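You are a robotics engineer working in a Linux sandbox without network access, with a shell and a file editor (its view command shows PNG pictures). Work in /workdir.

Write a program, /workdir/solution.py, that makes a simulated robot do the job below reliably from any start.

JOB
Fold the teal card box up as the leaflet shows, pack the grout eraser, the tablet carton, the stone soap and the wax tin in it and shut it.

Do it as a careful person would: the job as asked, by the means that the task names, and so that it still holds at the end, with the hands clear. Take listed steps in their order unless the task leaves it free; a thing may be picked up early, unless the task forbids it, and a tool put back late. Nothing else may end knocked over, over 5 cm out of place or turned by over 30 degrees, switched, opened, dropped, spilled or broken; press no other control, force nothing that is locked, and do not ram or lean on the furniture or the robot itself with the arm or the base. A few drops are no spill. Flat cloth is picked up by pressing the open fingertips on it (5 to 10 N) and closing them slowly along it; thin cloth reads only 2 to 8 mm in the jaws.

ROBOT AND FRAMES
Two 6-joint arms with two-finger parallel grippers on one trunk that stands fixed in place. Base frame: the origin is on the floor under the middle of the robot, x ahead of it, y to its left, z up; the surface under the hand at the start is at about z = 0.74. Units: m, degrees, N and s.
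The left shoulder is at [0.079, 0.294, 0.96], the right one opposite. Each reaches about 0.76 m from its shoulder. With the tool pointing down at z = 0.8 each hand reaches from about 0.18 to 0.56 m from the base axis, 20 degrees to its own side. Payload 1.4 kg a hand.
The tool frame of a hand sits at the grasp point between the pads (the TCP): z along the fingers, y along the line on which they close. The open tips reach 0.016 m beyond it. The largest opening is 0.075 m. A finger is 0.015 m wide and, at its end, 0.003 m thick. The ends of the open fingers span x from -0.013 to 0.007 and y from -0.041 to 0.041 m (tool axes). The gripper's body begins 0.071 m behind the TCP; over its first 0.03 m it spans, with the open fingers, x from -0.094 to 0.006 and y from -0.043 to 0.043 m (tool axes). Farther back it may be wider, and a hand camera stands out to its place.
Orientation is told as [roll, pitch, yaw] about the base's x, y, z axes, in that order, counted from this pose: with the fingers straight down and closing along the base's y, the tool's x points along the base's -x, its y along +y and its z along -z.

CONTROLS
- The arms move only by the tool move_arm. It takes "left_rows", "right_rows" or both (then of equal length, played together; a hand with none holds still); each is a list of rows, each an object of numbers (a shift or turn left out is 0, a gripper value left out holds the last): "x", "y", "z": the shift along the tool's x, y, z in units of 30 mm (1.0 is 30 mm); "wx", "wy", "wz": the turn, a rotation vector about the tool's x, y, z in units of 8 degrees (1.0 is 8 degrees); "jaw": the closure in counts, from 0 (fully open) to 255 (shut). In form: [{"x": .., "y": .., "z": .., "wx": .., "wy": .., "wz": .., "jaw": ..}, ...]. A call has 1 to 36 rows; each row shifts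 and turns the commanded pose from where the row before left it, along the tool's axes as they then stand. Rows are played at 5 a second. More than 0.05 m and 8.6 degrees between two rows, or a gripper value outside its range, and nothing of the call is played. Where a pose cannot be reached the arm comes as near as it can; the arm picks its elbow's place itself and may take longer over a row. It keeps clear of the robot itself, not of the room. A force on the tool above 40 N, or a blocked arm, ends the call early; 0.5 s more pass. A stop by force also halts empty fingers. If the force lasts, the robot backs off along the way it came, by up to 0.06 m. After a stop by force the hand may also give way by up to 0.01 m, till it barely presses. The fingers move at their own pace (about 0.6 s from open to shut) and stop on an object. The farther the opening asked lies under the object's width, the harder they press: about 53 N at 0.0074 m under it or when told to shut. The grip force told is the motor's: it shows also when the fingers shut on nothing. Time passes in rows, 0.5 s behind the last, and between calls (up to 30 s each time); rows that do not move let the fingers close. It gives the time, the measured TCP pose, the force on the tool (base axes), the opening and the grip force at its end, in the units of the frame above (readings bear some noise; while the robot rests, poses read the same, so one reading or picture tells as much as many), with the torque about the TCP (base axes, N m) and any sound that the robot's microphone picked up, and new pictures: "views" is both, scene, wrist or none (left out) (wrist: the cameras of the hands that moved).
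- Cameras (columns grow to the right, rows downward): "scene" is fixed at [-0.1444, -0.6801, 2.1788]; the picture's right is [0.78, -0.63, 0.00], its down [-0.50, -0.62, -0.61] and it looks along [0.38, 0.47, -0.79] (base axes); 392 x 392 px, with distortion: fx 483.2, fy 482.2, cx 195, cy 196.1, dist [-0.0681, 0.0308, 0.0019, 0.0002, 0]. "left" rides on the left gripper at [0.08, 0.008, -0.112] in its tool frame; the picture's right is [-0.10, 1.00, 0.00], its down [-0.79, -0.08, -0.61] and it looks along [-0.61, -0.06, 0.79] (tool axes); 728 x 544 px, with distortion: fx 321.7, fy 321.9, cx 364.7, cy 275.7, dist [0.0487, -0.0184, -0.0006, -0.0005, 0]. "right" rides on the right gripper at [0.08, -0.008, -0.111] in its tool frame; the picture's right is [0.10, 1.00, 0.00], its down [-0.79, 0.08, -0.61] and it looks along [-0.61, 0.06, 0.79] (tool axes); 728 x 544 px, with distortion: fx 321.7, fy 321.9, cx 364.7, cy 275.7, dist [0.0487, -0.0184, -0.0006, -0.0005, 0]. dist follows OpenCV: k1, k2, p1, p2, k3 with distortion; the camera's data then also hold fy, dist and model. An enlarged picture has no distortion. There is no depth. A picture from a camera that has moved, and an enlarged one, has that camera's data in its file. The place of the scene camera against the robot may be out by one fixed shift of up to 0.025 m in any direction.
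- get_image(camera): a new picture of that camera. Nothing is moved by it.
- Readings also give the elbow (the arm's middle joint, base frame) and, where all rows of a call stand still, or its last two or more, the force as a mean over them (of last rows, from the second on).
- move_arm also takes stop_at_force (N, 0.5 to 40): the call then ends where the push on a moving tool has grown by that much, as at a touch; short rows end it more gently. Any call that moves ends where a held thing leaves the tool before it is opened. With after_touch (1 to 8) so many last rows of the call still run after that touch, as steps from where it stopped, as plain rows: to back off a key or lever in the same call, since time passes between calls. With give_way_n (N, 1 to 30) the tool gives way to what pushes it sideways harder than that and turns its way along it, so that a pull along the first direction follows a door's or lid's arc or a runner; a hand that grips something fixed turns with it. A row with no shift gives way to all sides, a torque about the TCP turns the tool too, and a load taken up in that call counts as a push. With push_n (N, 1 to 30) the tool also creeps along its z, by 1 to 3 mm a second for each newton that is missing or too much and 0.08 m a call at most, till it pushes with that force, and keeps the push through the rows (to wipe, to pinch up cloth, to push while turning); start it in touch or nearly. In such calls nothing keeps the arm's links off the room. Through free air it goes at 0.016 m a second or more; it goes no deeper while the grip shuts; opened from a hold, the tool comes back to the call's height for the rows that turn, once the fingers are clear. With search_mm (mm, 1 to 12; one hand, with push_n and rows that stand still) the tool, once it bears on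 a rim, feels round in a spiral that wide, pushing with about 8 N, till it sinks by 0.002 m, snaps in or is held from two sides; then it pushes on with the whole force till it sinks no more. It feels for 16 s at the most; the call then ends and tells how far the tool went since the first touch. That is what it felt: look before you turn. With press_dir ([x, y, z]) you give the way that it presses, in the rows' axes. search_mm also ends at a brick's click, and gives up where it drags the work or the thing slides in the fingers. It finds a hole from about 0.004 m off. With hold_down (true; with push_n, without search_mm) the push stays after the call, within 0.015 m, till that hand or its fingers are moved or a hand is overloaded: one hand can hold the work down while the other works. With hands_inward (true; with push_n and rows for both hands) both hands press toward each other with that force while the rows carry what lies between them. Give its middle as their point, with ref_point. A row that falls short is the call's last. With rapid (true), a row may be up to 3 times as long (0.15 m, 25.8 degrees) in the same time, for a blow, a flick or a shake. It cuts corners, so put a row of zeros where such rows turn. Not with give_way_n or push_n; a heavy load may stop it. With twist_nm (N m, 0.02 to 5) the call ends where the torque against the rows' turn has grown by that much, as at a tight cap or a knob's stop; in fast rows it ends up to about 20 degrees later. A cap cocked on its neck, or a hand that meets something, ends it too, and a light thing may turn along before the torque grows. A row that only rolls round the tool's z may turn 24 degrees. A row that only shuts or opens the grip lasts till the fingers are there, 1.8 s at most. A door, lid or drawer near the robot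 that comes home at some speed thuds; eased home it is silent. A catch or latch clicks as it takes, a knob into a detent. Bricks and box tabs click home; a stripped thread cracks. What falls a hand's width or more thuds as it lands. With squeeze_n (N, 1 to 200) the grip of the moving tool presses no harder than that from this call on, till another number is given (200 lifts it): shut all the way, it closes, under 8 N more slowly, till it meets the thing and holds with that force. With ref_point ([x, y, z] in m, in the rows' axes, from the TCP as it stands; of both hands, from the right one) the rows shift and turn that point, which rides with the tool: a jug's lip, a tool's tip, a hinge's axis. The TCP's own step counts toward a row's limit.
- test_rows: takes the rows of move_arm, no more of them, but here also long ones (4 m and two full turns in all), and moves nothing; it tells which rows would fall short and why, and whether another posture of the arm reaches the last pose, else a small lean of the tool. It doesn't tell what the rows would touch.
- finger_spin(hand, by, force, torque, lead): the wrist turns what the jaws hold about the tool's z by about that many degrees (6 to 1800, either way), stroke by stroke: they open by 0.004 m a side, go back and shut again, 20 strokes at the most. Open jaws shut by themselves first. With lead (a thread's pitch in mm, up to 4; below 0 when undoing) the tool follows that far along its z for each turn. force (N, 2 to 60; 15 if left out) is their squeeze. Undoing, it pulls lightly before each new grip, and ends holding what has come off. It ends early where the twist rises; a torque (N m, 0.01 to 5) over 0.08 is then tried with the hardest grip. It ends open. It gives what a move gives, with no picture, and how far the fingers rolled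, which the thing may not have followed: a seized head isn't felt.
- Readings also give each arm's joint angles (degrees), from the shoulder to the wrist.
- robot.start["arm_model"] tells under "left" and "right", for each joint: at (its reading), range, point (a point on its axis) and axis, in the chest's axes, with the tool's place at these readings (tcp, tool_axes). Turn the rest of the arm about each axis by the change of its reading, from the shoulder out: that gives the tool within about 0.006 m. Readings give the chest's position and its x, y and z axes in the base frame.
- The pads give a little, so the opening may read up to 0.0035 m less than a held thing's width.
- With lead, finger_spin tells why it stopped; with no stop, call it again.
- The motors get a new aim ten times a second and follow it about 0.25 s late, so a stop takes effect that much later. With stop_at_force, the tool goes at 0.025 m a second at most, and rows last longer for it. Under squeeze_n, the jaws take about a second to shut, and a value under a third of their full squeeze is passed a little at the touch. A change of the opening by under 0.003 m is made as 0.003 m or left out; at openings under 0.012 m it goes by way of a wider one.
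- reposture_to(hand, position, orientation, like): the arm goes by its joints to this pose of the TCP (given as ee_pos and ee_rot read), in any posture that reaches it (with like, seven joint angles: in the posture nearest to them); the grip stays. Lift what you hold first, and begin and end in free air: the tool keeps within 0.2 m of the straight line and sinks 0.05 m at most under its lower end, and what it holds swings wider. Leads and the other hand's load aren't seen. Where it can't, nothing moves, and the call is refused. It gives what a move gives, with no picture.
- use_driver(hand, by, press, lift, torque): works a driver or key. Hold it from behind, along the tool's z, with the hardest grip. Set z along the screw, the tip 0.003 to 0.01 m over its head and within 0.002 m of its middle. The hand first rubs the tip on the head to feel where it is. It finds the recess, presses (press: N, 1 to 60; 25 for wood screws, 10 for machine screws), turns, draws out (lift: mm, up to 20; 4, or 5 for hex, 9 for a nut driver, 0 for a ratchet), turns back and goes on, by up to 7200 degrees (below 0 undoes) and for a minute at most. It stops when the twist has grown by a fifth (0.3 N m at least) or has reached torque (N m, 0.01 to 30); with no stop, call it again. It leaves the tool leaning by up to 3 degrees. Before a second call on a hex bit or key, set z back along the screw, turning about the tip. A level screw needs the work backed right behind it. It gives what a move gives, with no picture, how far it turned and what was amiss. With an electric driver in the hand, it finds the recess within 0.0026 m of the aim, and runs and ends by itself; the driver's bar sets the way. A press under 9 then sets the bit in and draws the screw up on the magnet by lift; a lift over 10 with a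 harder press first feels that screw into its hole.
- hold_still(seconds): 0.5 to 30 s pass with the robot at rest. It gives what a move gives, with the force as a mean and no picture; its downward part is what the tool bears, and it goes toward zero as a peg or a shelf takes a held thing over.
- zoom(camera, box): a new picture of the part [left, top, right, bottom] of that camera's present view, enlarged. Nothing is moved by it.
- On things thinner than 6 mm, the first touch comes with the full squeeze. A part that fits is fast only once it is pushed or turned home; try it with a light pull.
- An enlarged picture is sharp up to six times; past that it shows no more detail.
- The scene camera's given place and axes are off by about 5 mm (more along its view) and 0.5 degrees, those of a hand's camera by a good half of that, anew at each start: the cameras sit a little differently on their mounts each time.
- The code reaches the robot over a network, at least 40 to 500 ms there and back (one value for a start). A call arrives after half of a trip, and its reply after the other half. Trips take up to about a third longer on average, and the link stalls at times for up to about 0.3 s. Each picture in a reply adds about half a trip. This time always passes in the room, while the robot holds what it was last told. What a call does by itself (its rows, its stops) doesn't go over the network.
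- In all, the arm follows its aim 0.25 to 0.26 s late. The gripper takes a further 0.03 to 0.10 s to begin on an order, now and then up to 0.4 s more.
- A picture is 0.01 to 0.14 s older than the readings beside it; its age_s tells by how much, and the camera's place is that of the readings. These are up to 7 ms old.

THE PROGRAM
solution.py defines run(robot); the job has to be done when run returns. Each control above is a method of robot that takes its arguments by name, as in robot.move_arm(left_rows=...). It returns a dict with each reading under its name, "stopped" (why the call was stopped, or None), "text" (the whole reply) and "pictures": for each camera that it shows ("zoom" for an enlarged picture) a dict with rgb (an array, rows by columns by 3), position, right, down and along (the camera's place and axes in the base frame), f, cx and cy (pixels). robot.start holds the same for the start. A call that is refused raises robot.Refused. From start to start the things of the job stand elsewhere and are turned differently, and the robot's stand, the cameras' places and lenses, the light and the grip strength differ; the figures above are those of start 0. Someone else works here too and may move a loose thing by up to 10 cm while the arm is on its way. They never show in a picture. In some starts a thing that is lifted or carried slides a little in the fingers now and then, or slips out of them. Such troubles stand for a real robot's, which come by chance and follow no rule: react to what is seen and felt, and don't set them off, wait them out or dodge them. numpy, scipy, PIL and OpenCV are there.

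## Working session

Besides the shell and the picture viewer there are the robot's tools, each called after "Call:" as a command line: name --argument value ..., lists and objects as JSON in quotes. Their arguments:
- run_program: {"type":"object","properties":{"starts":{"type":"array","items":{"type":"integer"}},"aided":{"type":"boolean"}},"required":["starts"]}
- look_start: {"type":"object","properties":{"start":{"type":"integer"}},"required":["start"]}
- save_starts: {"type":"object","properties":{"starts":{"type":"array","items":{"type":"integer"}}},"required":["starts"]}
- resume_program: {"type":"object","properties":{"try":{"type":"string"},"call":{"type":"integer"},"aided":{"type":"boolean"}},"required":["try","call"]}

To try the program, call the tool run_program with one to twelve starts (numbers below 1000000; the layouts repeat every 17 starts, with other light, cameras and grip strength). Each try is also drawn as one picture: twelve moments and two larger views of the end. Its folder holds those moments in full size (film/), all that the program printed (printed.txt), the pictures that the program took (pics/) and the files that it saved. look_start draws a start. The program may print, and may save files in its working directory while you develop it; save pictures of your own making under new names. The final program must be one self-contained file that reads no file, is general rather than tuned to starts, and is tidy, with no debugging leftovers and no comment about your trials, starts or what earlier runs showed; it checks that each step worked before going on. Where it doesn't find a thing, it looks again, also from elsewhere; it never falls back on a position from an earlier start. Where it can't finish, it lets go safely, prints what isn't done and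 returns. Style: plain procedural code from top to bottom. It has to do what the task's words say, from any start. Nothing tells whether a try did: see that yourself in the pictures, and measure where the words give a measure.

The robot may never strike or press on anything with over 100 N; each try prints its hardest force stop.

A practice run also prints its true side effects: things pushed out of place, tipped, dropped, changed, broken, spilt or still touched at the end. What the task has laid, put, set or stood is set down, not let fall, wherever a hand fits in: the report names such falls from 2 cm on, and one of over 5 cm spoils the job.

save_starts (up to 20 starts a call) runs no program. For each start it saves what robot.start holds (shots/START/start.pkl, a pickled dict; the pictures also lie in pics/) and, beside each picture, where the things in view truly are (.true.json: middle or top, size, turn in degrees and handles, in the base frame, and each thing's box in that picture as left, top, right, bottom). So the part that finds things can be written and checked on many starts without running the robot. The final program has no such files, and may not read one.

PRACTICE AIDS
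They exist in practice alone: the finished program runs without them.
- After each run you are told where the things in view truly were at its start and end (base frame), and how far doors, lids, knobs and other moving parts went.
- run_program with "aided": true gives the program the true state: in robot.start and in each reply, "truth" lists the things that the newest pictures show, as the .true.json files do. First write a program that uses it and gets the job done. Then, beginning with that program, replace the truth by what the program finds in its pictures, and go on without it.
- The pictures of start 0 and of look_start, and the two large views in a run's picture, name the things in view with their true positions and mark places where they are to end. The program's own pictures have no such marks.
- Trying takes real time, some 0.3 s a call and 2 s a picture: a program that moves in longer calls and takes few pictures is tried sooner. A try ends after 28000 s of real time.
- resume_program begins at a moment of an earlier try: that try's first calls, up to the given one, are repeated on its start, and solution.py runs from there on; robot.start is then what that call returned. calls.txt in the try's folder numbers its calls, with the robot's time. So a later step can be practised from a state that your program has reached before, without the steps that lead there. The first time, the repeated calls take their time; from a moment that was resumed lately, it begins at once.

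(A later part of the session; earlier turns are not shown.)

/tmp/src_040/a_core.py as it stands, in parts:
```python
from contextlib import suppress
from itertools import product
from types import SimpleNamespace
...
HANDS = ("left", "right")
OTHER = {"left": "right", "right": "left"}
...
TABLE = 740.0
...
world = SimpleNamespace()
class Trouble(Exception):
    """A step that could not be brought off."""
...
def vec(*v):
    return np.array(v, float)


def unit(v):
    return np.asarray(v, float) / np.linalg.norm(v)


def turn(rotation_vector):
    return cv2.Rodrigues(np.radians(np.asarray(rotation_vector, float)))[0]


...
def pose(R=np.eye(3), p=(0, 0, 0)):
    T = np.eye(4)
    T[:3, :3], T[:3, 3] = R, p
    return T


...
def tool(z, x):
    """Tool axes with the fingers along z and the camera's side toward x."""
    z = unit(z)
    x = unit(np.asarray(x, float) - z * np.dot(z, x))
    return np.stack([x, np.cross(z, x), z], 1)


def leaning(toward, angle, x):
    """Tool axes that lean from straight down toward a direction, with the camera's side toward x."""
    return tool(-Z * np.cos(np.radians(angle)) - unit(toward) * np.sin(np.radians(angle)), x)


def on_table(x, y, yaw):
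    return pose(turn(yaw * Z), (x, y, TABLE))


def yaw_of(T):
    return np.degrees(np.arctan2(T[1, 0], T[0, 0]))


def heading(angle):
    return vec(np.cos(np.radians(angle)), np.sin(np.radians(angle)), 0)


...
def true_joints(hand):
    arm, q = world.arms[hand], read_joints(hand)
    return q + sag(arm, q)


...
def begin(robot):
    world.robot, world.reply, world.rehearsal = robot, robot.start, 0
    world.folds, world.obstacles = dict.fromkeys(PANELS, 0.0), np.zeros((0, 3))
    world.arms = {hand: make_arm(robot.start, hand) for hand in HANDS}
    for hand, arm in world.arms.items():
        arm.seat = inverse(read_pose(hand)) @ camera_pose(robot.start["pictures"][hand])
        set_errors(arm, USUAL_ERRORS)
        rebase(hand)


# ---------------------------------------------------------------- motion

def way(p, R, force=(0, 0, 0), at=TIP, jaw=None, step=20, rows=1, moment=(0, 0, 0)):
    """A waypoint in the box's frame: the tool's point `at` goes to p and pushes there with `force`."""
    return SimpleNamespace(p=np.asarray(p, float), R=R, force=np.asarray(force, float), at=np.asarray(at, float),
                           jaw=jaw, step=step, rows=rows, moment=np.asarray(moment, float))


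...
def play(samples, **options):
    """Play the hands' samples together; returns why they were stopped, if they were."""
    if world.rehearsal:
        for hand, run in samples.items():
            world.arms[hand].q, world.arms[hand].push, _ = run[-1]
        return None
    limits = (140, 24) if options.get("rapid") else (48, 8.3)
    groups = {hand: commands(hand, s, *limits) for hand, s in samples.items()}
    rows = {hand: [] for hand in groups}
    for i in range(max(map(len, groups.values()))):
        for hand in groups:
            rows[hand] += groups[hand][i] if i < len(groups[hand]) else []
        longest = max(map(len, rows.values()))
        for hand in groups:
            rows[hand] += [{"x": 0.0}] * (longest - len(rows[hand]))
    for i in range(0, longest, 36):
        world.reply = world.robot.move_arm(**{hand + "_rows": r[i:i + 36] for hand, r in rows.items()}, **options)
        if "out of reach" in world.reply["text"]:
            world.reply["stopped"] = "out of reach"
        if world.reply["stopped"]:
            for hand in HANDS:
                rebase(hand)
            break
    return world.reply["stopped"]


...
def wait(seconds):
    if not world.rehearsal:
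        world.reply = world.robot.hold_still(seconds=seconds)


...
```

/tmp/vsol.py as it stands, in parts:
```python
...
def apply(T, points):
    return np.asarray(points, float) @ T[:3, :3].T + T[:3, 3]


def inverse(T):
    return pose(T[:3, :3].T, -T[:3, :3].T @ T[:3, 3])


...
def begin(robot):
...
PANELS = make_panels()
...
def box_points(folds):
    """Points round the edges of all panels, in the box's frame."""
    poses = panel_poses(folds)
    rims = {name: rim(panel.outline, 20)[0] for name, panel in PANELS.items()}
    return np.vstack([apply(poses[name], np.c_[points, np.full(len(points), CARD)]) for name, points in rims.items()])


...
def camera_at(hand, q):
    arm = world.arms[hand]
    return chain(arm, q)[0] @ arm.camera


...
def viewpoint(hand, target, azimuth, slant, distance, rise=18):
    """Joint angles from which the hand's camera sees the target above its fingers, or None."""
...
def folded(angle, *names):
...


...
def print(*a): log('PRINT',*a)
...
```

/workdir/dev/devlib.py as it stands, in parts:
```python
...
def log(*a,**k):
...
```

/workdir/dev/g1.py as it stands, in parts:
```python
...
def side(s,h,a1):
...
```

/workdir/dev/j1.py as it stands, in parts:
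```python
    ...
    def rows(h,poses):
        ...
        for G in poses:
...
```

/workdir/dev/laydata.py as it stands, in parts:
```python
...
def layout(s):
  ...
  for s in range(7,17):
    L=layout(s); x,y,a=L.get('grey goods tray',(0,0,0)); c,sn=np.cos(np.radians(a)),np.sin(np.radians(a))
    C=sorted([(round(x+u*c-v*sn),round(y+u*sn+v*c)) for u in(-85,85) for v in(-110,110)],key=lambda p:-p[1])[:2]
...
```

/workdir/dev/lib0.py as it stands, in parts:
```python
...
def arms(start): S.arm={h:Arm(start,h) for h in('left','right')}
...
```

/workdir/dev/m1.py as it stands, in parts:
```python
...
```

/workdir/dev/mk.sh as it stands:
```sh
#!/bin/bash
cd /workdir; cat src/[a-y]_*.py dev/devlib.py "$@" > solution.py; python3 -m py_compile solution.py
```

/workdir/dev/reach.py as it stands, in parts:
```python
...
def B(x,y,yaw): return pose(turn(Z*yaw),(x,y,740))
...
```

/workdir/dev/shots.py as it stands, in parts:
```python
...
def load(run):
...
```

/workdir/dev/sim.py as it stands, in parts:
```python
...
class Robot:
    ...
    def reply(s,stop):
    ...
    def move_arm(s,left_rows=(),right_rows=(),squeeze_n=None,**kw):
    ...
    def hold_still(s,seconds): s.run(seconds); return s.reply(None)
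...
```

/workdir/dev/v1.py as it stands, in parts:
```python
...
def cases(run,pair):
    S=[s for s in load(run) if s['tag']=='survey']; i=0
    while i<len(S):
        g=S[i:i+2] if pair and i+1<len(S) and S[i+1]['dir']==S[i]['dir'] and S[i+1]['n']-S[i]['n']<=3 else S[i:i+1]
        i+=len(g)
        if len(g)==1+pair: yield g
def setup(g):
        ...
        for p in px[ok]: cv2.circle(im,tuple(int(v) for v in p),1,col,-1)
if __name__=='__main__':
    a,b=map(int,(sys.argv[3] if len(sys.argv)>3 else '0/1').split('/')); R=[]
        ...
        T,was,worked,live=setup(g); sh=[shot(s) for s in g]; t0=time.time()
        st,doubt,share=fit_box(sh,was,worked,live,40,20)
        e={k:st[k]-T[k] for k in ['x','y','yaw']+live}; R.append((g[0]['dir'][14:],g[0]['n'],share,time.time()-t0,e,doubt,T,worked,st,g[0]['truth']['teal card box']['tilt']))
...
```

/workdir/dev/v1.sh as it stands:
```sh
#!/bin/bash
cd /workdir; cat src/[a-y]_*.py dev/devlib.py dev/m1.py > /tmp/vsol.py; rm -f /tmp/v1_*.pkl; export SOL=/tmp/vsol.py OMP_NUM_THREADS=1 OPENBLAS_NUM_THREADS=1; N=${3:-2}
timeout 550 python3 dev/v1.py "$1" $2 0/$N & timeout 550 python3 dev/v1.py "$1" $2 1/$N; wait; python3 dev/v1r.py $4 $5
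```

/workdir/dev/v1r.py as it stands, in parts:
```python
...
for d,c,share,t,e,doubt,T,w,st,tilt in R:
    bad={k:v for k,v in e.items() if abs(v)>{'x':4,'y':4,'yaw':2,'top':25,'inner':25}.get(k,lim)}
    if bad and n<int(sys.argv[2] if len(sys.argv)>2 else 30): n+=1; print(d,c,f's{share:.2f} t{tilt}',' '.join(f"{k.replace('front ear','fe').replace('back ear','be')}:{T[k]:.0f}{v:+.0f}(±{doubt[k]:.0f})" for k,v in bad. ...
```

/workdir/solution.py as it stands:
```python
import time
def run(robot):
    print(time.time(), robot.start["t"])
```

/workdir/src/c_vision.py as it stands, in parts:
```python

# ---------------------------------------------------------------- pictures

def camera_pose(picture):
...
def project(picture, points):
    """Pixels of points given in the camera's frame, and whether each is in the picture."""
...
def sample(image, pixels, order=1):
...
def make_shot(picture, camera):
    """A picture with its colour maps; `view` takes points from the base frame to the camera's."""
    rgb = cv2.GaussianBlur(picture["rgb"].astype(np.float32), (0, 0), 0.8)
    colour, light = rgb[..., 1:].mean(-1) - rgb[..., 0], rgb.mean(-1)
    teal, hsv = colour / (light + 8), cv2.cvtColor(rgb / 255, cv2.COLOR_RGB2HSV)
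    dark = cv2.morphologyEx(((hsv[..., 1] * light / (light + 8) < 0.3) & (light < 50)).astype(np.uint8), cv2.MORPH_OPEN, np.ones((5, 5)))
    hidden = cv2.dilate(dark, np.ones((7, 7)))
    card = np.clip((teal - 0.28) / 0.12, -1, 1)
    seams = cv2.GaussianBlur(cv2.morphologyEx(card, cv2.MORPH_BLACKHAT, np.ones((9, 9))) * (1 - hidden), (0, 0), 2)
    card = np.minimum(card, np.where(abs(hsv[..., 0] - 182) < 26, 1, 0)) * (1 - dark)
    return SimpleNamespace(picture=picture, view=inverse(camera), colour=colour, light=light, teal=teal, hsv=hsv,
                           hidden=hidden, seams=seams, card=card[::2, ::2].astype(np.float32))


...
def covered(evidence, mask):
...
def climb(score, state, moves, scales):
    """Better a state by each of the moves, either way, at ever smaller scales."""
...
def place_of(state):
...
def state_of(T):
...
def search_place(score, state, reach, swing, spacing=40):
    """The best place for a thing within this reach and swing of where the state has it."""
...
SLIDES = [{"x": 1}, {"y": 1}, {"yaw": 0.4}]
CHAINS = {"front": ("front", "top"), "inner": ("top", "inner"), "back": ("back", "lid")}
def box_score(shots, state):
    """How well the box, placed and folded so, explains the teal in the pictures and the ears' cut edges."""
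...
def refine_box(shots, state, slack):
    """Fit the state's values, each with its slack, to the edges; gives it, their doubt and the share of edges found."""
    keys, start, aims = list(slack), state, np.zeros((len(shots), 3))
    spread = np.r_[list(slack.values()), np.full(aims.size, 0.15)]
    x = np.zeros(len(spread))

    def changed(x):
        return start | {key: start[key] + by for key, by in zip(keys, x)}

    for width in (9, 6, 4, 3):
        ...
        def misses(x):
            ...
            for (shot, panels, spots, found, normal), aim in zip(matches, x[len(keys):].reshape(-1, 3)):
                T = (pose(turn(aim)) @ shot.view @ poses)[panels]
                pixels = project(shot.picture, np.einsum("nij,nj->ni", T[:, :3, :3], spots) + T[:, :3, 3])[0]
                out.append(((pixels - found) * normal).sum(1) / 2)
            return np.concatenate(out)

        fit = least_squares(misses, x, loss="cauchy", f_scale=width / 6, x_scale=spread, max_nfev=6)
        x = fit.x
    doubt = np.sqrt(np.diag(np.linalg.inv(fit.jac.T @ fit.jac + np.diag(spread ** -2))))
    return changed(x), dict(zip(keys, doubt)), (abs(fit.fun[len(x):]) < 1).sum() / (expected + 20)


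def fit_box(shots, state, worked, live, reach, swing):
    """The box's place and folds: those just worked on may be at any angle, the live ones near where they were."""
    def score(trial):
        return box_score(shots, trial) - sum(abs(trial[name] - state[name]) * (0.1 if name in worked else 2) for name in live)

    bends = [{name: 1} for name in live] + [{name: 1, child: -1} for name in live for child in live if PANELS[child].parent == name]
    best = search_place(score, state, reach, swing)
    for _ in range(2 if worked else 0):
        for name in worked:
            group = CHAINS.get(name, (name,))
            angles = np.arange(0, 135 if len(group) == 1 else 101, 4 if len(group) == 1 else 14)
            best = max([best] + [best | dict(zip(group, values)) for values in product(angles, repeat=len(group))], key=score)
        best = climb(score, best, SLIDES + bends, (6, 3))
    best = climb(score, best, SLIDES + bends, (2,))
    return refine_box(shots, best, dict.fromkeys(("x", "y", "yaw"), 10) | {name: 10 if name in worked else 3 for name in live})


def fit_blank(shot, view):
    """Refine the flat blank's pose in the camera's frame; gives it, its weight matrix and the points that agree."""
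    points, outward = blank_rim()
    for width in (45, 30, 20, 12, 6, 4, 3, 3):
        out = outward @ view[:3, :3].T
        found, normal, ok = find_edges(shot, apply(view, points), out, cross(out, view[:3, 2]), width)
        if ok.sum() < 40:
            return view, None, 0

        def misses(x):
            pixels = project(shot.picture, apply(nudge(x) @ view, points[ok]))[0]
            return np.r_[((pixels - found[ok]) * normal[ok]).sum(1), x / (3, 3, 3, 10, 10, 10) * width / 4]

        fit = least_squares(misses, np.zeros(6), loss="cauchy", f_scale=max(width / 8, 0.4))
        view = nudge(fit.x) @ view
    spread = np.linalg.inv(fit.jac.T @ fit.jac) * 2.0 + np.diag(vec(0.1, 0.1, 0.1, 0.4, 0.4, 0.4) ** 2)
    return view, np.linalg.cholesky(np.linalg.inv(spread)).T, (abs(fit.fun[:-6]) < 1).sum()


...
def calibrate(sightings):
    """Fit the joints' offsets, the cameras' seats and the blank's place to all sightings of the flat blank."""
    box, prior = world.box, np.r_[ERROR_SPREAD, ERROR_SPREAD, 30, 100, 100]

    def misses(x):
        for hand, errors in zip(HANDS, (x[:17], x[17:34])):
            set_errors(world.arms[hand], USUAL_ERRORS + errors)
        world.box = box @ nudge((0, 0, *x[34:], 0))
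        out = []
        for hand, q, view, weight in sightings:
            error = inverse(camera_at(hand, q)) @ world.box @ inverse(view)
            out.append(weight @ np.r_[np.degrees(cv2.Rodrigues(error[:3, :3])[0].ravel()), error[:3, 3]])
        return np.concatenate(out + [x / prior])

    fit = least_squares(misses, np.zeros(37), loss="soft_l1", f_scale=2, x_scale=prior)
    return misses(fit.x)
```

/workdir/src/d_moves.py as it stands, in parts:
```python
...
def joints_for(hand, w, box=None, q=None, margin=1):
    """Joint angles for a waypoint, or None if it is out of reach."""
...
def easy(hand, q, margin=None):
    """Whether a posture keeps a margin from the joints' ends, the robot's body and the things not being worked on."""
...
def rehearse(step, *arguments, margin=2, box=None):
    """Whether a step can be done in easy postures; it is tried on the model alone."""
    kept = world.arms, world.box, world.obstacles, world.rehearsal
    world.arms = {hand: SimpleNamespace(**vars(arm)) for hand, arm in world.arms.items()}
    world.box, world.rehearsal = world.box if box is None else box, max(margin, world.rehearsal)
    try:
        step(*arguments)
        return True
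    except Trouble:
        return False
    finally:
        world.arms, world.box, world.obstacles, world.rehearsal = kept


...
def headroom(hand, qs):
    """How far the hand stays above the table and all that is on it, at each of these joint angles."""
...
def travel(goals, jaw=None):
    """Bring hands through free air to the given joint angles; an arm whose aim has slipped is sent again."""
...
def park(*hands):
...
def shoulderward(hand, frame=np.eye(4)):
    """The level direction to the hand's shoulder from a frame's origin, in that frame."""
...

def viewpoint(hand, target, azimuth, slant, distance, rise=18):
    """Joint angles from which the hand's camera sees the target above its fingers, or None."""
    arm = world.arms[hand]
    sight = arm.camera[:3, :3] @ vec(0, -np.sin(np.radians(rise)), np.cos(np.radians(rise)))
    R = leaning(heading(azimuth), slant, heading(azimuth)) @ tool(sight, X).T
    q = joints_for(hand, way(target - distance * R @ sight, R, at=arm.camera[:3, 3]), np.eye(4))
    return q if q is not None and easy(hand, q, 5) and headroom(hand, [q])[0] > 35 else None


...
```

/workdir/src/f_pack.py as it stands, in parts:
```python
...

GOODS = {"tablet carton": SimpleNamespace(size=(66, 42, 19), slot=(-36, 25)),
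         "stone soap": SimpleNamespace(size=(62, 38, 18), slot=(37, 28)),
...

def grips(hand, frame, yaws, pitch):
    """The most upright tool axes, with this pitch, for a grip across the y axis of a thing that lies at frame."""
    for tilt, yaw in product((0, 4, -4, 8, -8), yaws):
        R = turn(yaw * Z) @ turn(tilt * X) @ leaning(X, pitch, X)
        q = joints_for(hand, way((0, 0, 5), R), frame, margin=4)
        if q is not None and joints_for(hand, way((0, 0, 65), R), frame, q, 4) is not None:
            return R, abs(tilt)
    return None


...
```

```bash
cd /workdir && python3 - <<'EOF'
p='/workdir/src/c_vision.py'; s=open(p).read()
a=s.index("    bends = [{name: 1} for name in live]"); b=s.index("    return refine_box(shots, best")
s=s[:a]+'''    def unfold(best):
        for _ in range(2):
            for name in worked:
                group = CHAINS.get(name, (name,))
                angles = np.arange(-24, 135, 4) if len(group) == 1 else np.arange(0, 101, 14)
                best = max([best] + [best | dict(zip(group, values)) for values in product(angles, repeat=len(group))], key=score)
            best = climb(score, best, SLIDES + bends, (6, 3))
        return best

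    bends = [{name: 1} for name in live] + [{name: 1, child: -1} for name in live for child in live if PANELS[child].parent == name]
    starts = [state] + [search_place(score, start, reach, swing) for start in (state, state | dict.fromkeys(worked, 90))]
    best = climb(score, max(map(unfold, starts), key=score), SLIDES + bends, (2,))
'''+s[b:]
open(p,'w').write(s)
EOF
sed -i "s/if len(g)==1+pair: yield g/if len(g)==1+pair and g[0]['truth']['teal card box']['tilt']<15: yield g/" dev/v1.py; sed -i "s/'x':4,'y':4/'x':4.6,'y':4.6/" dev/v1r.py; time dev/v1.sh '0[34]*' 1 2 8 30;  time dev/v1.sh '040*' 0 2 8 45
```

```text
172 cases; time 0.57 share [0.4  0.53 0.69]
back ear+: n12 med 0.4 p68 0.6 p95 1.7; back ear-: n12 med 0.2 p68 0.6 p95 1.6; front: n16 med -0.2 p68 1.4 p95 4.6; front ear+: n29 med 0.2 p68 0.7 p95 2.4; front ear-: n29 med 0.4 p68 0.6 p95 2.4; inner: n16 med 1.8 p68 11.0 p95 56.7; side+: n167 med -0.1 p68 0.7 p95 1.5; side-: n167 med -0.1 p68 0.6 p95 1.4; top: n16 med -1.0 p68 10.8 p95 50.2; x: n172 med -0.1 p68 1.5 p95 2.7; y: n172 med 0.6 p68 1.0 p95 1.6; yaw: n172 med -0.1 p68 0.4 p95 0.8; 
038_start10 138 s0.70 t0 inner:10+40(±5) top:34-45(±6)
039_start13 241 s0.57 t0 inner:101+70(±10) top:78-65(±6)
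039_start13 255 s0.64 t0 fe-:90-13(±3)
040_start15 159 s0.75 t0 inner:62-42(±5) top:37+38(±5)
040_start5 251 s0.66 t0 inner:95-52(±6) top:84-33(±5)
173 cases; time 0.51 share [0.18 0.4  0.7 ]
back: n14 med 0.1 p68 1.4 p95 6.9; back ear+: n43 med 0.2 p68 1.3 p95 20.5; back ear-: n43 med -0.1 p68 1.3 p95 32.6; flap: n14 med -0.2 p68 2.3 p95 25.7; front: n34 med -0.5 p68 2.1 p95 7.9; front ear+: n51 med 0.1 p68 1.5 p95 106.1; front ear-: n51 med 0.4 p68 1.6 p95 13.9; inner: n34 med -2.5 p68 8.4 p95 54.0; lid: n14 med 0.3 p68 1.5 p95 7.5; side+: n142 med 0.2 p68 0.7 p95 2.8; side-: n142 med 0.3 p68 0.8 p95 4.6; top: n34 med 3.0 p68 9.5 p95 73.5; wing+: n14 med 0.2 p68 1.6 p95 17.8; wing-: n14 med 0.4 p68 1.6 p95 23.8; x: n173 med -0.0 p68 1.0 p95 2.0; y: n173 med -0.0 p68 1.3 p95 2.8; yaw: n173 med 0.1 p68 0.5 p95 1.0; 
040_start0 47 s0.72 t0 side+:88-89(±1)
040_start0 62 s0.68 t0 be-:-12-13(±5) fe-:-12+110(±7) side-:88+41(±7)
040_start0 150 s0.61 t0 top:81-80(±6)
040_start0 186 s0.18 t0 x:346-6(±1) y:147-5(±1) yaw:-83+3(±0)
040_start0 220 s0.60 t0 wing-:94-26(±1)
040_start0 232 s0.68 t0 wing+:92-23(±1)
040_start0 244 s0.55 t0 flap:60+56(±7)
040_start0 345 s0.57 t0 flap:60-9(±2) wing+:92+15(±2)
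040_start0 366 s0.36 t0 yaw:-0+4(±1) back:50+8(±2) flap:75+9(±2) lid:45-9(±2)
040_start10 56 s0.53 t0 fe+:-21+108(±3)
040_start10 71 s0.58 t0 y:305+5(±1) fe-:-20-10(±7)
040_start10 93 s0.70 t0 fe+:89-105(±7)
040_start10 127 s0.47 t0 inner:36-32(±6) top:51+28(±6)
040_start14 72 s0.63 t0 be-:1+57(±4) fe+:-13+99(±2) side-:0+92(±1)
040_start14 173 s0.45 t0 x:371+6(±1)
040_start14 199 s0.67 t0 front:53+10(±5) inner:3+30(±7) top:49-36(±6)
040_start15 74 s0.70 t0 side+:88-74(±1)
040_start15 95 s0.69 t0 side-:86-76(±1)
040_start15 145 s0.54 t0 fe-:90+9(±2)
040_start15 159 s0.70 t0 front:49+8(±6) inner:62-52(±5) top:37+39(±6)
040_start15 161 s0.76 t0 inner:62-27(±6)
040_start2 79 s0.63 t0 be-:0+34(±5) fe+:-21+124(±2) side-:0+99(±1)
040_start2 104 s0.67 t0 fe-:-21+120(±3)
040_start4 64 s0.72 t0 be+:-12+22(±3) side+:88-91(±1)
040_start4 157 s0.61 t0 top:81-80(±8)
040_start4 219 s0.65 t0 wing-:91-23(±1)
040_start5 100 s0.71 t0 be+:-13-25(±7) be-:0+63(±4) fe+:-13+112(±7) side+:88+48(±5) side-:0+90(±1)
040_start5 102 s0.69 t0 be+:-13+24(±4) fe+:-13+25(±3) side+:88-73(±1)
040_start5 157 s0.49 t0 be-:-12+23(±7) side-:88-88(±1)
040_start5 251 s0.68 t0 fe-:90-18(±2) inner:95-59(±6) top:84-70(±7)
040_start5 253 s0.64 t0 inner:95-95(±7) top:84+44(±7)
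real	0m57.172s
user	1m50.486s
sys	0m0.680s

real	0m49.120s
user	1m31.216s
sys	0m0.420s
```

```bash
cd /workdir && cat > /tmp/t4.py <<'EOF'
exec(open('/workdir/dev/reach.py').read())
import builtins; print=builtins.print
def in_sight(camera, points):
    x, y, z = apply(inverse(camera), points).T
    return ((abs(x) < 1.05 * z) & (y > -0.78 * z) & (y < abs(x) - 0.15 * z)).mean()
S={'side+':80,'side-':80}; FE=S|{'front ear+':86,'front ear-':86}; LK={k:90 for k in FE}|{'front':90,'top':90,'inner':90}; BE=LK|{'back ear+':86,'back ear-':86}; BK=BE|{'back':35,'lid':8,'wing+':90,'wing-':90,'flap':60}
for place,F in (((365,315,-86),S),((400,250,-10),FE),((305,300,-90),BK),((345,140,-12),BK)):
    world.box=B(*place); world.folds=dict.fromkeys(PANELS,0.)|F; P=apply(world.box,box_points(world.folds)); c=(P.min(0)+P.max(0))/2; c[2]=760
    print(place,'az',list(range(0,360,20)))
    for d in (320,380,440):
      for sl in (25,38,50):
        row=''
        for az in range(0,360,20):
            q=viewpoint('left',c,az,sl,d,20)
            row+='   .' if q is None else f'{100*in_sight(camera_at("left",q),P):4.0f}'
        print(d,sl,row)
EOF
dev/mk.sh dev/m1.py; timeout 200 python3 /tmp/t4.py
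```

```text
(365, 315, -86) az [0, 20, 40, 60, 80, 100, 120, 140, 160, 180, 200, 220, 240, 260, 280, 300, 320, 340]
320 25    .   .   .   .  88  95  82  70  60  55  53  59  71  81  95   .   .   .
320 38    .   .   .   .   .  97  86  77  65  59  58  62  74  82   .   .   .   .
320 50    .   .   .   .   .   .  90  82  72  66  63  69  78  84   .   .   .   .
380 25    .   .   .   .   .  99  92  77  67  61  61  67  77   .   .   .   .   .
380 38    .   .   .   .   .   .  94  82  72  67  65  70  81   .   .   .   .   .
380 50    .   .   .   .   .   .  98  88   .   .   .  77  83   .   .   .   .   .
440 25    .   .   .   .   .   .   .   .   .   .   .   .   .   .   .   .   .   .
440 38    .   .   .   .   .   .   .  90   .   .  74  80   .   .   .   .   .   .
440 50    .   .   .   .   .   .   .   .   .   .   .  85   .   .   .   .   .   .
(400, 250, -10) az [0, 20, 40, 60, 80, 100, 120, 140, 160, 180, 200, 220, 240, 260, 280, 300, 320, 340]
320 25    .   .   .   .  63  64  68  80  81  79  79  68  60  53  57   .   .   .
320 38    .   .   .   .   .  72  74  82  85  85  80  71  64  58   .   .   .   .
320 50    .   .   .   .   .  78  81  84  88  94  84  77  68  66   .   .   .   .
380 25    .   .   .   .   .  70  74  86  92  98  84  76   .   .   .   .   .   .
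380 38    .   .   .   .   .   .  82  87  92  99  86  79  68   .   .   .   .   .
380 50    .   .   .   .   .   .  85  88   .   .   .  83  77   .   .   .   .   .
440 25    .   .   .   .   .   .   .   .   .   .   .   .   .   .   .   .   .   .
440 38    .   .   .   .   .   .   .  91  97   .  94  85   .   .   .   .   .   .
440 50    .   .   .   .   .   .   .   .   .   .   .  90   .   .   .   .   .   .
(305, 300, -90) az [0, 20, 40, 60, 80, 100, 120, 140, 160, 180, 200, 220, 240, 260, 280, 300, 320, 340]
320 25    .   .   .   .  98  98  75  70  64  50  53  66  72  86  98   .   .   .
320 38    .   .   .   .   .  99  81  72  67  51  59  68  74  88   .   .   .   .
320 50    .   .   .   .   .   .  90  77   .   .   .  73  78   .   .   .   .   .
380 25    .   .   .   .   . 100  87  77  72  60  69  73  78   .   .   .   .   .
380 38    .   .   .   .   . 100  93  80   .   .   .  76  81   .   .   .   .   .
380 50    .   .   .   .   .   .  97   .   .   .   .   .  87   .   .   .   .   .
440 25    .   .   .   .   .   .   .   .   .   .   .   .   .   .   .   .   .   .
440 38    .   .   .   .   .   .   .   .   .   .   .   .   .   .   .   .   .   .
440 50    .   .   .   .   .   .   .   .   .   .   .   .   .   .   .   .   .   .
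(345, 140, -12) az [0, 20, 40, 60, 80, 100, 120, 140, 160, 180, 200, 220, 240, 260, 280, 300, 320, 340]
320 25    .   .   .  74  75  73  77  87  99  97  76  70  63  49   .   .   .   .
320 38    .   .   .   .  93  87  86  99 100   .  78  72  67   .   .   .   .   .
320 50    .   .   .   .   .   .   .   .   .   .   .  78  73   .   .   .   .   .
380 25    .   .   .   .  87  82  82  95 100  99  82  78   .   .   .   .   .   .
380 38    .   .   .   .  96  95  90  99   .   .   .  81   .   .   .   .   .   .
380 50    .   .   .   .   .  99  96   .   .   .   .   .   .   .   .   .   .   .
440 25    .   .   .   .   .   .   .   .   .   .   .   .   .   .   .   .   .   .
440 38    .   .   .   .   .   .  94   .   .   .   .   .   .   .   .   .   .   .
440 50    .   .   .   .   .   .  98   .   .   .   .   .   .   .   .   .   .   .
```

```bash
cd /workdir && python3 - <<'EOF'
import re
def sub(p,a,b,n=1):
    s=open(p).read(); assert a in s,(p,a); open(p,'w').write(s.replace(a,b) if n==0 else s.replace(a,b,n))
A='src/a_core.py'
sub(A,'from itertools import product','from itertools import islice, product')
sub(A,'''    world.robot, world.reply, world.rehearsal = robot, robot.start, 0
    world.folds, world.obstacles = dict.fromkeys(PANELS, 0.0), np.zeros((0, 3))
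''','''    world.robot, world.reply, world.rehearsal, world.clicks = robot, robot.start, 0, 0
    world.box, world.folds, world.live = on_table(420, 100, 0), dict.fromkeys(PANELS, 0.0), []
    world.goods, world.tray, world.obstacles = {}, np.zeros((0, 3)), np.zeros((0, 3))
''')
sub(A,'''# ---------------------------------------------------------------- motion
''','''def call(control, **arguments):
    """Use one of the robot's controls and take in its reply."""
    try:
        world.reply = world.reply | getattr(world.robot, control)(**arguments)
    except world.robot.Refused as refusal:
        world.reply = world.reply | {"stopped": str(refusal), "text": "", "pictures": {}}
    if "out of reach" in world.reply["text"]:
        world.reply["stopped"] = "out of reach"
    if "heard" in world.reply["text"]:
        world.clicks += world.reply["text"].split("heard")[1].split("\\n")[0].count("click")


# ---------------------------------------------------------------- motion
''')
sub(A,'''        world.reply = world.robot.move_arm(**{hand + "_rows": r[i:i + 36] for hand, r in rows.items()}, **options)
        if "out of reach" in world.reply["text"]:
            world.reply["stopped"] = "out of reach"
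''','''        call("move_arm", **{hand + "_rows": r[i:i + 36] for hand, r in rows.items()}, **options)
''')
sub(A,'world.reply = world.robot.hold_still(seconds=seconds)','call("hold_still", seconds=seconds)')
D='src/d_moves.py'
sub(D,'''    kept = world.arms, world.box, world.obstacles, world.rehearsal
''','''    kept = world.arms, world.box, world.folds, world.obstacles, world.rehearsal
    world.folds = dict(world.folds)
''')
sub(D,'world.arms, world.box, world.obstacles, world.rehearsal = kept','world.arms, world.box, world.folds, world.obstacles, world.rehearsal = kept')
s=open(D).read(); s=s[:s.index('def viewpoint(')].rstrip()+'\n'; open(D,'w').write(s)
open('src/dd_look.py','w').write('''

# ---------------------------------------------------------------- looking about

def view_way(hand, target, azimuth, slant, distance, rise=20):
    """A waypoint in the base frame from which the hand's camera sees the target above its fingers."""
    camera = world.arms[hand].camera
    sight = camera[:3, :3] @ turn(rise * X) @ Z
    R = leaning(heading(azimuth), slant, heading(azimuth)) @ tool(sight, X).T
    return way(target - distance * R @ sight, R, at=camera[:3, 3])


def viewpoint(hand, w):
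    """Joint angles for such a waypoint, or None if it isn't easy to get to."""
    q = joints_for(hand, w, np.eye(4))
    return q if q is not None and easy(hand, q, 5) and headroom(hand, [q])[0] > 35 else None


def in_sight(hand, w, points):
    """The share of the points that the camera sees from a waypoint, clear of its own gripper."""
    x, y, z = apply(inverse(pose(w.R @ world.arms[hand].camera[:3, :3], w.p)), points).T
    return ((abs(x) < 1.05 * z) & (y > -0.78 * z) & (y < abs(x) - 0.15 * z)).mean()


def viewpoints(hand, points, slants=(38, 48, 27), distances=(320, 380, 440)):
    """Joint angles from which the hand's camera sees most of the points, each from a new side."""
    target = (points.min(0) + points.max(0)) / 2
    home = unit((world.arms[hand].points[0] - target) * (1, 1, 0))
    azimuths, taken = [a for a in range(0, 360, 20) if heading(a) @ home > -0.5], []
    ways = {view: view_way(hand, target, *view) for view in product(azimuths, slants, distances)}
    for view in sorted(ways, key=lambda view: view[2] / 2000 + slants.index(view[1]) / 25 - in_sight(hand, ways[view], points)):
        if all(heading(view[0]) @ heading(a) < 0.51 for a in taken) and (q := viewpoint(hand, ways[view])) is not None:
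            taken.append(view[0])
            yield q


def nearest_first(hand, qs):
    qs, order = list(qs), [world.arms[hand].q]
    while qs:
        order.append(qs.pop(np.argmin([abs(q - order[-1]).max() for q in qs])))
    return order[1:]


def spread_viewpoints(hand, target, count=7):
    """Viewpoints all round the target, in arm postures that differ as much as may be."""
    ways = [view_way(hand, target, *view, rise=12) for view in product(range(0, 360, 20), (4, 24, 40, 54), (230, 320))]
    found, chosen = np.array([q for w in ways if (q := viewpoint(hand, w)) is not None]), []
    while len(chosen) < min(count, len(found)):
        gaps = np.linalg.norm((found[:, None] - (chosen or [found.mean(0)])) * (1.5, 1.5, 1.5, 1, 1, 0.5), axis=2)
        chosen.append(found[gaps.min(1).argmax()])
    return nearest_first(hand, chosen)


def look(camera, q=None, jaw=None):
    """A new shot from the scene camera or from a hand's, taken from these joint angles if any are given."""
    if q is not None:
        travel({camera: q}, jaw)
    call("get_image", camera=camera)
    if camera not in world.reply["pictures"]:
        raise Trouble("there is no picture")
    picture = world.reply["pictures"][camera]
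    return make_shot(picture, camera_at(camera, true_joints(camera)) if camera in HANDS else camera_pose(picture))


def spot_box(shots):
    """Search the whole table for the box, folded as it was last seen."""
    middle = world.folds | {"x": 420, "y": 60, "yaw": 0}
    world.box = place_of(search_place(lambda state: box_score(shots, state), middle, 300, 180, 50))


def sight_blank(hand, q):
    shot = look(hand, q, 0)
    state = search_place(lambda state: box_score([shot], state), world.folds | state_of(world.box), 80, 20)
    view, weight, agreeing = fit_blank(shot, shot.view @ place_of(state))
    return [(hand, true_joints(hand), view, weight)] if agreeing > 80 else []


def find_blank():
    """Find the flat blank, and learn from views of it where the hands and their cameras truly are."""
    shots = [make_shot(picture, camera_pose(picture)) for picture in world.reply["pictures"].values()]
    for _ in range(3):
        spot_box(shots)
        sightings = []
        for hand in HANDS[::-1]:
            park(OTHER[hand])
            for q in spread_viewpoints(hand, apply(world.box, 40 * Y + 70 * (hand == "right") * shoulderward(hand))):
                sightings += sight_blank(hand, q)
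        if min(sum(sighting[0] == hand for sighting in sightings) for hand in HANDS) > 2 and calibrate(sightings):
            return
        park(*HANDS)
        shots = [look("scene")]
    raise Trouble("the blank isn't to be made out")


def survey(*worked):
    """See from two sides where the box lies and how far its panels are folded."""
    world.live = sorted({*world.live, *worked})
    for again in range(4):
        hand = "left" if world.box[1, 3] > -120 else "right"
        park(OTHER[hand])
        points = apply(world.box, box_points(world.folds))
        shots = [look(hand, q, 0) for q in nearest_first(hand, islice(viewpoints(hand, points), 2 + (again > 0)))]
        was = world.folds | state_of(world.box)
        state, share = fit_box(shots, was, world.live if again else worked, world.live, *((120, 40) if again else (40, 20)))
        if share > (0.42, 0.36, 0.3, 0.25)[again]:
            world.box, world.folds = place_of(state), {name: state[name] for name in PANELS}
            if np.linalg.norm(apply(world.box, box_points(world.folds)).mean(0) - points.mean(0)) < 60 or again > 1:
                return
        elif again:
            park(*HANDS)
            spot_box([look("scene")])
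    raise Trouble("the box isn't to be made out")


def note_obstacles():
    tops = [apply(T, good_corners(name)) for name, T in world.goods.items() if not in_the_box(name)]
    world.obstacles = np.vstack([world.tray, *tops])


def find_goods(*names):
    """Look for the goods where they were last seen, and failing that all over the table."""
    known = [world.goods[name][:2, 3] for name in names if name in world.goods]
    middles = [np.mean(known, 0)] * bool(known) + [(430, -190), (420, 20), (420, -380), (400, 220), (400, 420)]
    missing = list(names)
    for middle in middles:
        hand, shots = "left" if middle[1] > 60 else "right", []
        park(OTHER[hand])
        points = vec(*middle, TABLE) + [130 * heading(a) for a in range(0, 360, 20)]
        for q in islice(viewpoints(hand, points, (27, 16, 38), (300, 360)), 2):
            shots.append(look(hand, q, 0))
            found = {name: T for name in missing if (T := fit_good(shots, name)) is not None}
            world.goods.update(found)
            if len(found) == len(missing):
                note_obstacles()
                return
        missing = [name for name in missing if name not in found] if shots else missing
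    raise Trouble(f"the {missing[0]} isn't to be seen")


def find_tray():
    """Find the goods, and the tray that they lie on."""
    find_goods(*GOODS)
    middle = np.mean([T[:3, 3] for T in world.goods.values()], 0)
    hand, ring = "left" if middle[1] > 60 else "right", middle + [150 * heading(a) for a in range(0, 360, 20)]
    park(OTHER[hand])
    shots = [look(hand, q, 0) for q in nearest_first(hand, islice(viewpoints(hand, ring, (27, 16, 38), (340, 400)), 2))]
    world.tray = apply(fit_tray(shots, middle), [(x, y, 12) for x in np.linspace(-85, 85, 9) for y in np.linspace(-110, 110, 11)])
    note_obstacles()
''')
C='src/c_vision.py'
sub(C,'''gives it, their doubt and the share of edges found."""''','''gives it and the share of edges that agree."""''')
sub(C,'''    doubt = np.sqrt(np.diag(np.linalg.inv(fit.jac.T @ fit.jac + np.diag(spread ** -2))))
    return changed(x), dict(zip(keys, doubt)), (abs''','''    return changed(x), (abs''')
sub(C,'for width in (45, 30, 20, 12, 6, 4, 3, 3):','for width in (30, 20, 12, 6, 4, 3, 3):')
sub(C,'''    return misses(fit.x)
''','''    left_over = abs(misses(fit.x))
    return left_over[-37:].max() < 6 and (left_over[:-37].reshape(-1, 6).max(1) > 8).sum() <= 2
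''')
sub(C,'to all sightings of the flat blank."""','to the sightings; tells whether they agree."""')
open(C,'a').write('''

# ---------------------------------------------------------------- finding the goods

GOODS = {"tablet carton": SimpleNamespace(size=(66, 42, 19), hue=132, slot=(-36, 25)),
         "stone soap": SimpleNamespace(size=(62, 38, 18), hue=272, slot=(37, 28)),
         "grout eraser": SimpleNamespace(size=(58, 30, 19), hue=219, slot=(-36, -24)),
         "wax tin": SimpleNamespace(size=(44, 44, 19), hue=19, slot=(37, -22))}
TRAY_FLOOR = 4.0


def good_corners(name):
    length, width, height = GOODS[name].size
    if name == "wax tin":
        return np.array([heading(a) * width / 2 + z * Z for a in range(0, 360, 20) for z in (0, height)])
    return np.array(list(product((-length / 2, length / 2), (-width / 2, width / 2), (0, height))))


def in_the_box(name, half=(86, 64)):
    return (abs(apply(inverse(world.box) @ world.goods[name], good_corners(name))[:, :2]) < half).all()


def hull_score(shot, evidence, corners):
    """The evidence that a convex thing with these corners covers, and its area in the picture."""
    hull = cv2.convexHull((project(shot.picture, apply(shot.view, corners))[0] * 16).astype(np.int32))
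    mask = cv2.fillConvexPoly(np.zeros(evidence.shape, np.uint8), hull, 1, shift=4)
    return covered(evidence, mask), cv2.contourArea(hull) / 256


def good_evidence(shot, name):
    """Per pixel: 1 for the thing's colour, -1 against it, and little where print, glare or the gripper may cover it."""
    hue, saturation, _ = np.moveaxis(shot.hsv, -1, 0)
    near = np.clip((24 - abs((hue - GOODS[name].hue + 180) % 360 - 180)) / 6, -1, 1)
    evidence = np.minimum(near, np.clip((saturation - (0.42 if name == "wax tin" else 0.29)) / 0.06, -1, 1))
    bright = shot.light > 0.85 * np.percentile(shot.light, 85)
    return (np.where(bright, np.maximum(evidence, -0.15), evidence) * (1 - shot.dark)).astype(np.float32)


def on_plane(shot, pixel, z):
    camera = inverse(shot.view)
    ray = camera[:3, :3] @ vec(*(pixel - (shot.picture["cx"], shot.picture["cy"])) / shot.picture["f"], 1)
    return camera[:3, 3] + ray * (z - camera[2, 3]) / min(ray[2], -0.01)


def fit_good(shots, name, floor=TRAY_FLOOR):
    """Where a thing lies, by the patch of its colour that has its shape and size; None if there is none."""
    maps, corners, best = [good_evidence(shot, name) for shot in shots], good_corners(name) + floor * Z, (0.3, None)

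    def scores(state):
        return np.array([hull_score(shot, evidence, apply(place_of(state), corners)) for shot, evidence in zip(shots, maps)])

    def score(state):
        return scores(state)[:, 0].sum()

    for i, (shot, evidence) in enumerate(zip(shots, maps)):
        patches = cv2.morphologyEx(cv2.morphologyEx((evidence > 0).astype(np.uint8), cv2.MORPH_OPEN, np.ones((3, 3))),
                                   cv2.MORPH_CLOSE, np.ones((11, 11)))
        _, _, stats, centres = cv2.connectedComponentsWithStats(patches)
        for area, centre in sorted(zip(stats[1:, 4], centres[1:]), key=lambda patch: -patch[0])[:5]:
            x, y, _ = on_plane(shot, centre, TABLE + floor + 14)
            seeds = [{"x": x, "y": y, "yaw": yaw} for yaw in range(0, 1 if name == "wax tin" else 180, 30)]
            if 170 < x < 720 and abs(y) < 560 and 0.25 < area / scores(seeds[0])[i, 1] < 1.6:
                moves = SLIDES[:2] + [{"yaw": 2}] * (name != "wax tin")
                state = climb(score, max((climb(score, seed, moves, (5, 2.5)) for seed in seeds), key=score), moves, (1.2, 0.6, 0.6))
                filled = np.divide(*scores(state)[i])
                if filled > best[0]:
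                    best = filled, place_of(state) @ pose(p=floor * Z)
    return best[1]


def fit_tray(shots, middle):
    """The tray's place, by its colour being cooler than the table's round it."""
    maps, corners = [], np.array(list(product((-85, 85), (-110, 110), (0, 12))))
    for shot in shots:
        rgb = cv2.GaussianBlur(shot.picture["rgb"].astype(np.float32), (0, 0), 2)
        cool = (rgb[..., 2] - rgb[..., 0]) / (shot.light + 8) - 0.3 * np.log(shot.light + 8)
        levels = []
        for radius, share in ((165, 30), (80, 50)):
            pixels, seen = project(shot.picture, apply(shot.view, middle + [radius * heading(a) for a in range(0, 360, 4)]))
            seen &= (sample(shot.hidden, pixels, 0) == 0) & (sample(shot.hsv[..., 1], pixels) < 0.35)
            levels.append(np.percentile(np.r_[sample(cool, pixels)[seen], cool.mean()], share))
        evidence = np.clip((cool - np.mean(levels)) / 0.05, -1, 1) * (1 - shot.dark) * (shot.hsv[..., 1] < 0.35)
        maps.append(evidence.astype(np.float32))

    def score(state):
        return sum(hull_score(shot, evidence, apply(place_of(state), corners))[0] for shot, evidence in zip(shots, maps))

    seeds = [{"x": middle[0], "y": middle[1], "yaw": yaw} for yaw in range(0, 180, 20)]
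    return place_of(max((climb(score, seed, SLIDES[:2] + [{"yaw": 0.8}], (8, 4, 2)) for seed in seeds), key=score))
''')
sub(C,'hidden=hidden, seams=seams,','dark=dark, hidden=hidden, seams=seams,')
F='src/f_pack.py'; s=open(F).read(); a=s.index('GOODS = {'); b=s.index('def grips'); open(F,'w').write(s[:a]+s[b:])
sub('dev/v1.py','st,doubt,share=fit_box(sh,was,worked,live,40,20)','st,share=fit_box(sh,was,worked,live,40,20); doubt=dict.fromkeys(st,0)')
EOF
grep -h heard runs/040*/log.txt | sort | uniq -c | cut -c1-200
cat > dev/v2.py <<'EOF'
"""goods, tray and blank on start pictures and recorded shots"""
exec(open('/workdir/dev/v1.py').read().split("if __name__")[0]); print=builtins.print
from laydata import layout
def good_err(T,x,y,yaw,n): return None if T is None else (round(T[0,3]-x,1),round(T[1,3]-y,1),0 if 'tin' in n else round((yaw_of(T)-yaw+90)%180-90))
for s in load('040_start0'):
    if s['tag'] in('tray','hover'):
        sh=shot(s); out=[]; t0=time.time()
        for n in GOODS:
            t=s['truth'][n]; c=apply(s['gauge'],np.array(t['centre'])*1000); out.append(good_err(fit_good([sh],n),c[0],c[1],t['yaw']+yaw_of(s['gauge']),n))
        print(s['n'],s['tag'],*[str(o).replace('np.float64','') for o in out],round(time.time()-t0,1))
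for k in range(17):
    st=pickle.load(open(f'/workdir/shots/{k}/start.pkl','rb')); L=layout(k); world.folds=dict.fromkeys(PANELS,0.)
    sh={c:make_shot(p,camera_pose(p)) for c,p in st['pictures'].items()}; t0=time.time(); spot_box(list(sh.values())); t1=time.time()-t0; b=L['teal card box']; e=np.r_[world.box[:2,3]-b[:2],(yaw_of(world.box)-b[2]+180)%360-180]
    spot_box([sh['scene']]); e2=np.r_[world.box[:2,3]-b[:2],(yaw_of(world.box)-b[2]+180)%360-180]
    Gs={n:fit_good([sh['right']],n) for n in GOODS}; f=[T[:3,3] for T in Gs.values() if T is not None]; E=np.array([good_err(T,*L[n],n) for n,T in Gs.items() if T is not None]).reshape(-1,3)
    m=E.mean(0)*(1,1,0); tr=L['grey goods tray']; T=fit_tray([sh['right']],vec(tr[0],tr[1],744)+m)
    print(k,e.round(),round(t1,1),e2.round(),'|',''.join(n.split()[1][0] if T is not None else '-' for n,T in Gs.items()),abs(E-m).max(0).round(),'tray',(np.array(good_err(T,*tr,''))-m).round(),np.round(tr))
EOF
dev/mk.sh dev/m1.py; timeout 500 python3 dev/v2.py
```

```text
      3    TEXT heard: click, click
247 tray ((0.1), (-0.2), 0) ((0.2), (0.6), 1) ((0.0), (2.0), 0) ((-0.5), (0.0), 0) 0.2
262 hover ((1.2), (-1.6), 1) ((1.3), (-0.5), 0) None ((2.1), (-0.4), 0) 0.1
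271 hover ((12.2), (10.3), 9) None ((0.7), (1.6), 0) ((-0.7), (0.9), 0) 0.1
274 tray ((-0.4), (3.6), 3) ((-0.7), (0.8), 1) ((1.4), (2.7), 0) ((-0.5), (0.4), 0) 0.2
289 hover None ((0.9), (-0.9), 1) ((2.3), (2.1), 1) None 0.1
296 hover ((-0.5), (-0.7), 0) ((14.6), (7.2), 83) ((3.8), (-1.8), 6) ((3.0), (-1.4), 0) 0.2
299 tray ((-1.8), (3.3), 3) None ((1.1), (2.2), 0) ((0.9), (0.8), 0) 0.2
314 hover None None ((0.9), (0.5), 0) ((2.2), (-1.9), 0) 0.1
323 hover ((1.1), (-1.0), -1) None ((12.0), (5.1), 5) ((-0.0), (0.9), 0) 0.1
326 tray ((-1.1), (5.9), 4) None None ((1.1), (0.4), 0) 0.1
332 hover None None None ((0.3), (1.8), 0) 0.0
341 hover None None None ((-21.2), (8.4), 0) 0.1Traceback (most recent call last):
  File "/workdir/dev/v2.py", line 13, in <module>
    sh={c:make_shot(p,camera_pose(p)) for c,p in st['pictures'].items()}; t0=time.time(); spot_box(list(sh.values())); t1=time.time()-t0; b=L['teal card box']; e=np.r_[world.box[:2,3]-b[:2],(yaw_of(world.box)-b[2]+180)%360-180]
                                                                                          ^^^^^^^^
NameError: name 'spot_box' is not defined. Did you mean: 'fit_box'?
```

```bash
cd /workdir && mv src/dd_look.py src/d_view.py && dev/mk.sh dev/m1.py; sed -i "s/^for s in load('040_start0'):/for s in load('040_start0') if len(sys.argv)>1 else ():/" dev/v2.py; timeout 500 python3 dev/v2.py
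```

```text
0 [  5. -12.  -1.] 2.5 [  80.   84. -128.] | cset [2. 2. 1.] tray [2. 0. 1.] [425. -96. 169.]
1 [-12.  20.   1.] 2.4 [ 0. 15. -1.] | -set [2. 3. 4.] tray [-4. -2.  2.] [ 522. -135.   85.]
2 [ 10. -16.   0.] 2.5 [ -6. -20.   0.] | cset [2. 2. 6.] tray [-2.  2.  1.] [ 483. -176.   46.]
3 [18. -3. -1.] 2.4 [18. -3.  1.] | cset [4. 3. 4.] tray [-4.  0. -2.] [389.  12. -59.]
4 [-9. 12.  1.] 2.4 [-9.  4.  1.] | cset [2. 1. 2.] tray [ 0. -0. -1.] [ 374. -142.   23.]
5 [ -3. -12.  -1.] 2.5 [-20.  18.   0.] | -set [3. 1. 1.] tray [-4.  2.  1.] [ 448. -173.  -22.]
6 [ 3. 14.  1.] 2.6 [-1.  6. -1.] | cset [5. 3. 4.] tray [-6. -2.  2.] [ 510. -297.  -99.]Traceback (most recent call last):
  File "/workdir/dev/v2.py", line 16, in <module>
    m=E.mean(0)*(1,1,0); tr=L['grey goods tray']; T=fit_tray([sh['right']],vec(tr[0],tr[1],744)+m)
                            ~^^^^^^^^^^^^^^^^^^^
KeyError: 'grey goods tray'
```

```bash
cd /workdir && python3 - <<'EOF'
p='dev/v2.py'; s=open(p).read()
s=s.replace("for k in range(17):","for k in range(7,17):").replace("for n,T in Gs.items() if T is not None]).reshape(-1,3)","for n,T in Gs.items() if T is not None and n in L]).reshape(-1,3)").replace("    m=E.mean(0)","    if 'grey goods tray' not in L or not len(E): print(k,e.round(),e2.round(),[(n,T[:2,3].round()) for n,T in Gs.items() if T is not None],list(L)); continue\n    m=E.mean(0)")
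open(p,'w').write(s)
EOF
timeout 500 python3 dev/v2.py
cat > dev/v3.py <<'EOF'
"""calibration from a rough start"""
exec(open('/workdir/dev/v1.py').read().split("if __name__")[0]); print=builtins.print
rng=np.random.default_rng(0); S=[s for s in load(sys.argv[1]) if s['tag']=='cal']
for d in sorted({s['dir'] for s in S}):
    class R: start=pickle.load(open(f"/workdir/shots/{d.split('start')[1]}/start.pkl",'rb'))
    begin(R); g=[s for s in S if s['dir']==d]; B=g[0]['was'][0]; world.box=B@pose(turn(rng.uniform(-3,3)*Z),(*rng.uniform(-30,30,2),0)); out=[]; K=[]; t0=time.time()
    for s in g:
        sh=shot(s); state=search_place(lambda st:box_score([sh],st),world.folds|state_of(world.box),80,20); v,w,k=fit_blank(sh,sh.view@place_of(state)); v0,_,k0=fit_blank(sh,sh.view@B)
        K.append(f'{k}'+(f'({k0})' if abs(k-k0)>25 else '')); out+=[(s['hand'],s['q'],v,w)]*int(k>80)
    print(d[14:],' '.join(K),calibrate(out),(world.box[:2,3]-B[:2,3]).round(),round(time.time()-t0,1))
EOF
timeout 500 python3 dev/v3.py '040*'
```

```text
7 [ -8. -14.  -1.] [  4. -14.   1.] [('tablet carton', array([490., -52.])), ('stone soap', array([447.,   8.])), ('grout eraser', array([370., -53.])), ('wax tin', array([ 413., -115.]))] ['teal card box', 'grout eraser', 'tablet carton', 'stone soap', 'wax tin']
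8 [ -1. -13.   5.] 2.0 [-14. -13.  -0.] | -set [3. 3. 0.] tray [-4.  2.  0.] [ 481. -266. -130.]
9 [-5.  8.  2.] 2.2 [ -9. -13.   0.] | cset [10.  6.  6.] tray [6. 2. 5.] [ 415. -231.  -42.]
10 [  1. -16.   2.] [  5. -21.   2.] [('tablet carton', array([ 511., -103.])), ('stone soap', array([ 464., -157.]))] ['teal card box', 'grout eraser', 'tablet carton', 'stone soap', 'wax tin']
11 [-7. 14. -2.] 2.2 [14. -6.  2.] | cset [2. 2. 2.] tray [-2.  2.  0.] [ 433. -123.  -41.]
12 [10. -2.  3.] 2.2 [14. -6. -1.] | cse- [3. 4. 4.] tray [-4.  0. -3.] [ 319. -133.  -36.]
13 [ -7. -41.  -4.] 2.4 [-15. -16.   1.] | cset [5. 2. 3.] tray [-0.  0.  0.] [ 516. -278.   52.]
14 [ -9. -17.   0.] 2.2 [-9. -0.  0.] | cset [2. 3. 3.] tray [2. 0. 2.] [ 417. -181.  107.]
15 [-1.  0.  1.] 2.6 [20.  0. -0.] | cse- [1. 2. 2.] tray [ 2. -2.  1.] [ 459. -104.   93.]
16 [ 18. -13.   2.] 2.5 [  5. -12.  -1.] | cset [5. 4. 5.] tray [ 0. -2.  4.] [ 346.  -93. -175.]
040_start0 246 327 384 265 313 275 183 310 262 282 376 274 242 415 True [-4. -1.] 5.1
040_start10 414 386 391 334 355 373 345 293 339 416 266(0) 245 315 267 False [-12.   2.] 4.7
040_start14 378 330 199 308 324 206 204 275 236 295 349 283 276 277 True [-3.  4.] 5.0
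040_start15 326 366 324 418 351 363 393 268 220 277 425 325 260 227 True [-3. -1.] 4.4
040_start2 348 219 190 403 278 290 233 341 225 230 294 271 228 355 True [-5. -3.] 4.7
040_start4 264 224 204 393 353 200 255 331 258 378 423 280 412 230 True [ 0. -0.] 4.8
040_start5 322 349 330 384 348 424 320 263 204 259 415 217 260 332 True [-5. -1.] 4.4
040_start9 381 252 223 209 370 354 231 427 368 245 331 339 279 313 True [-8.  2.] 4.9
```

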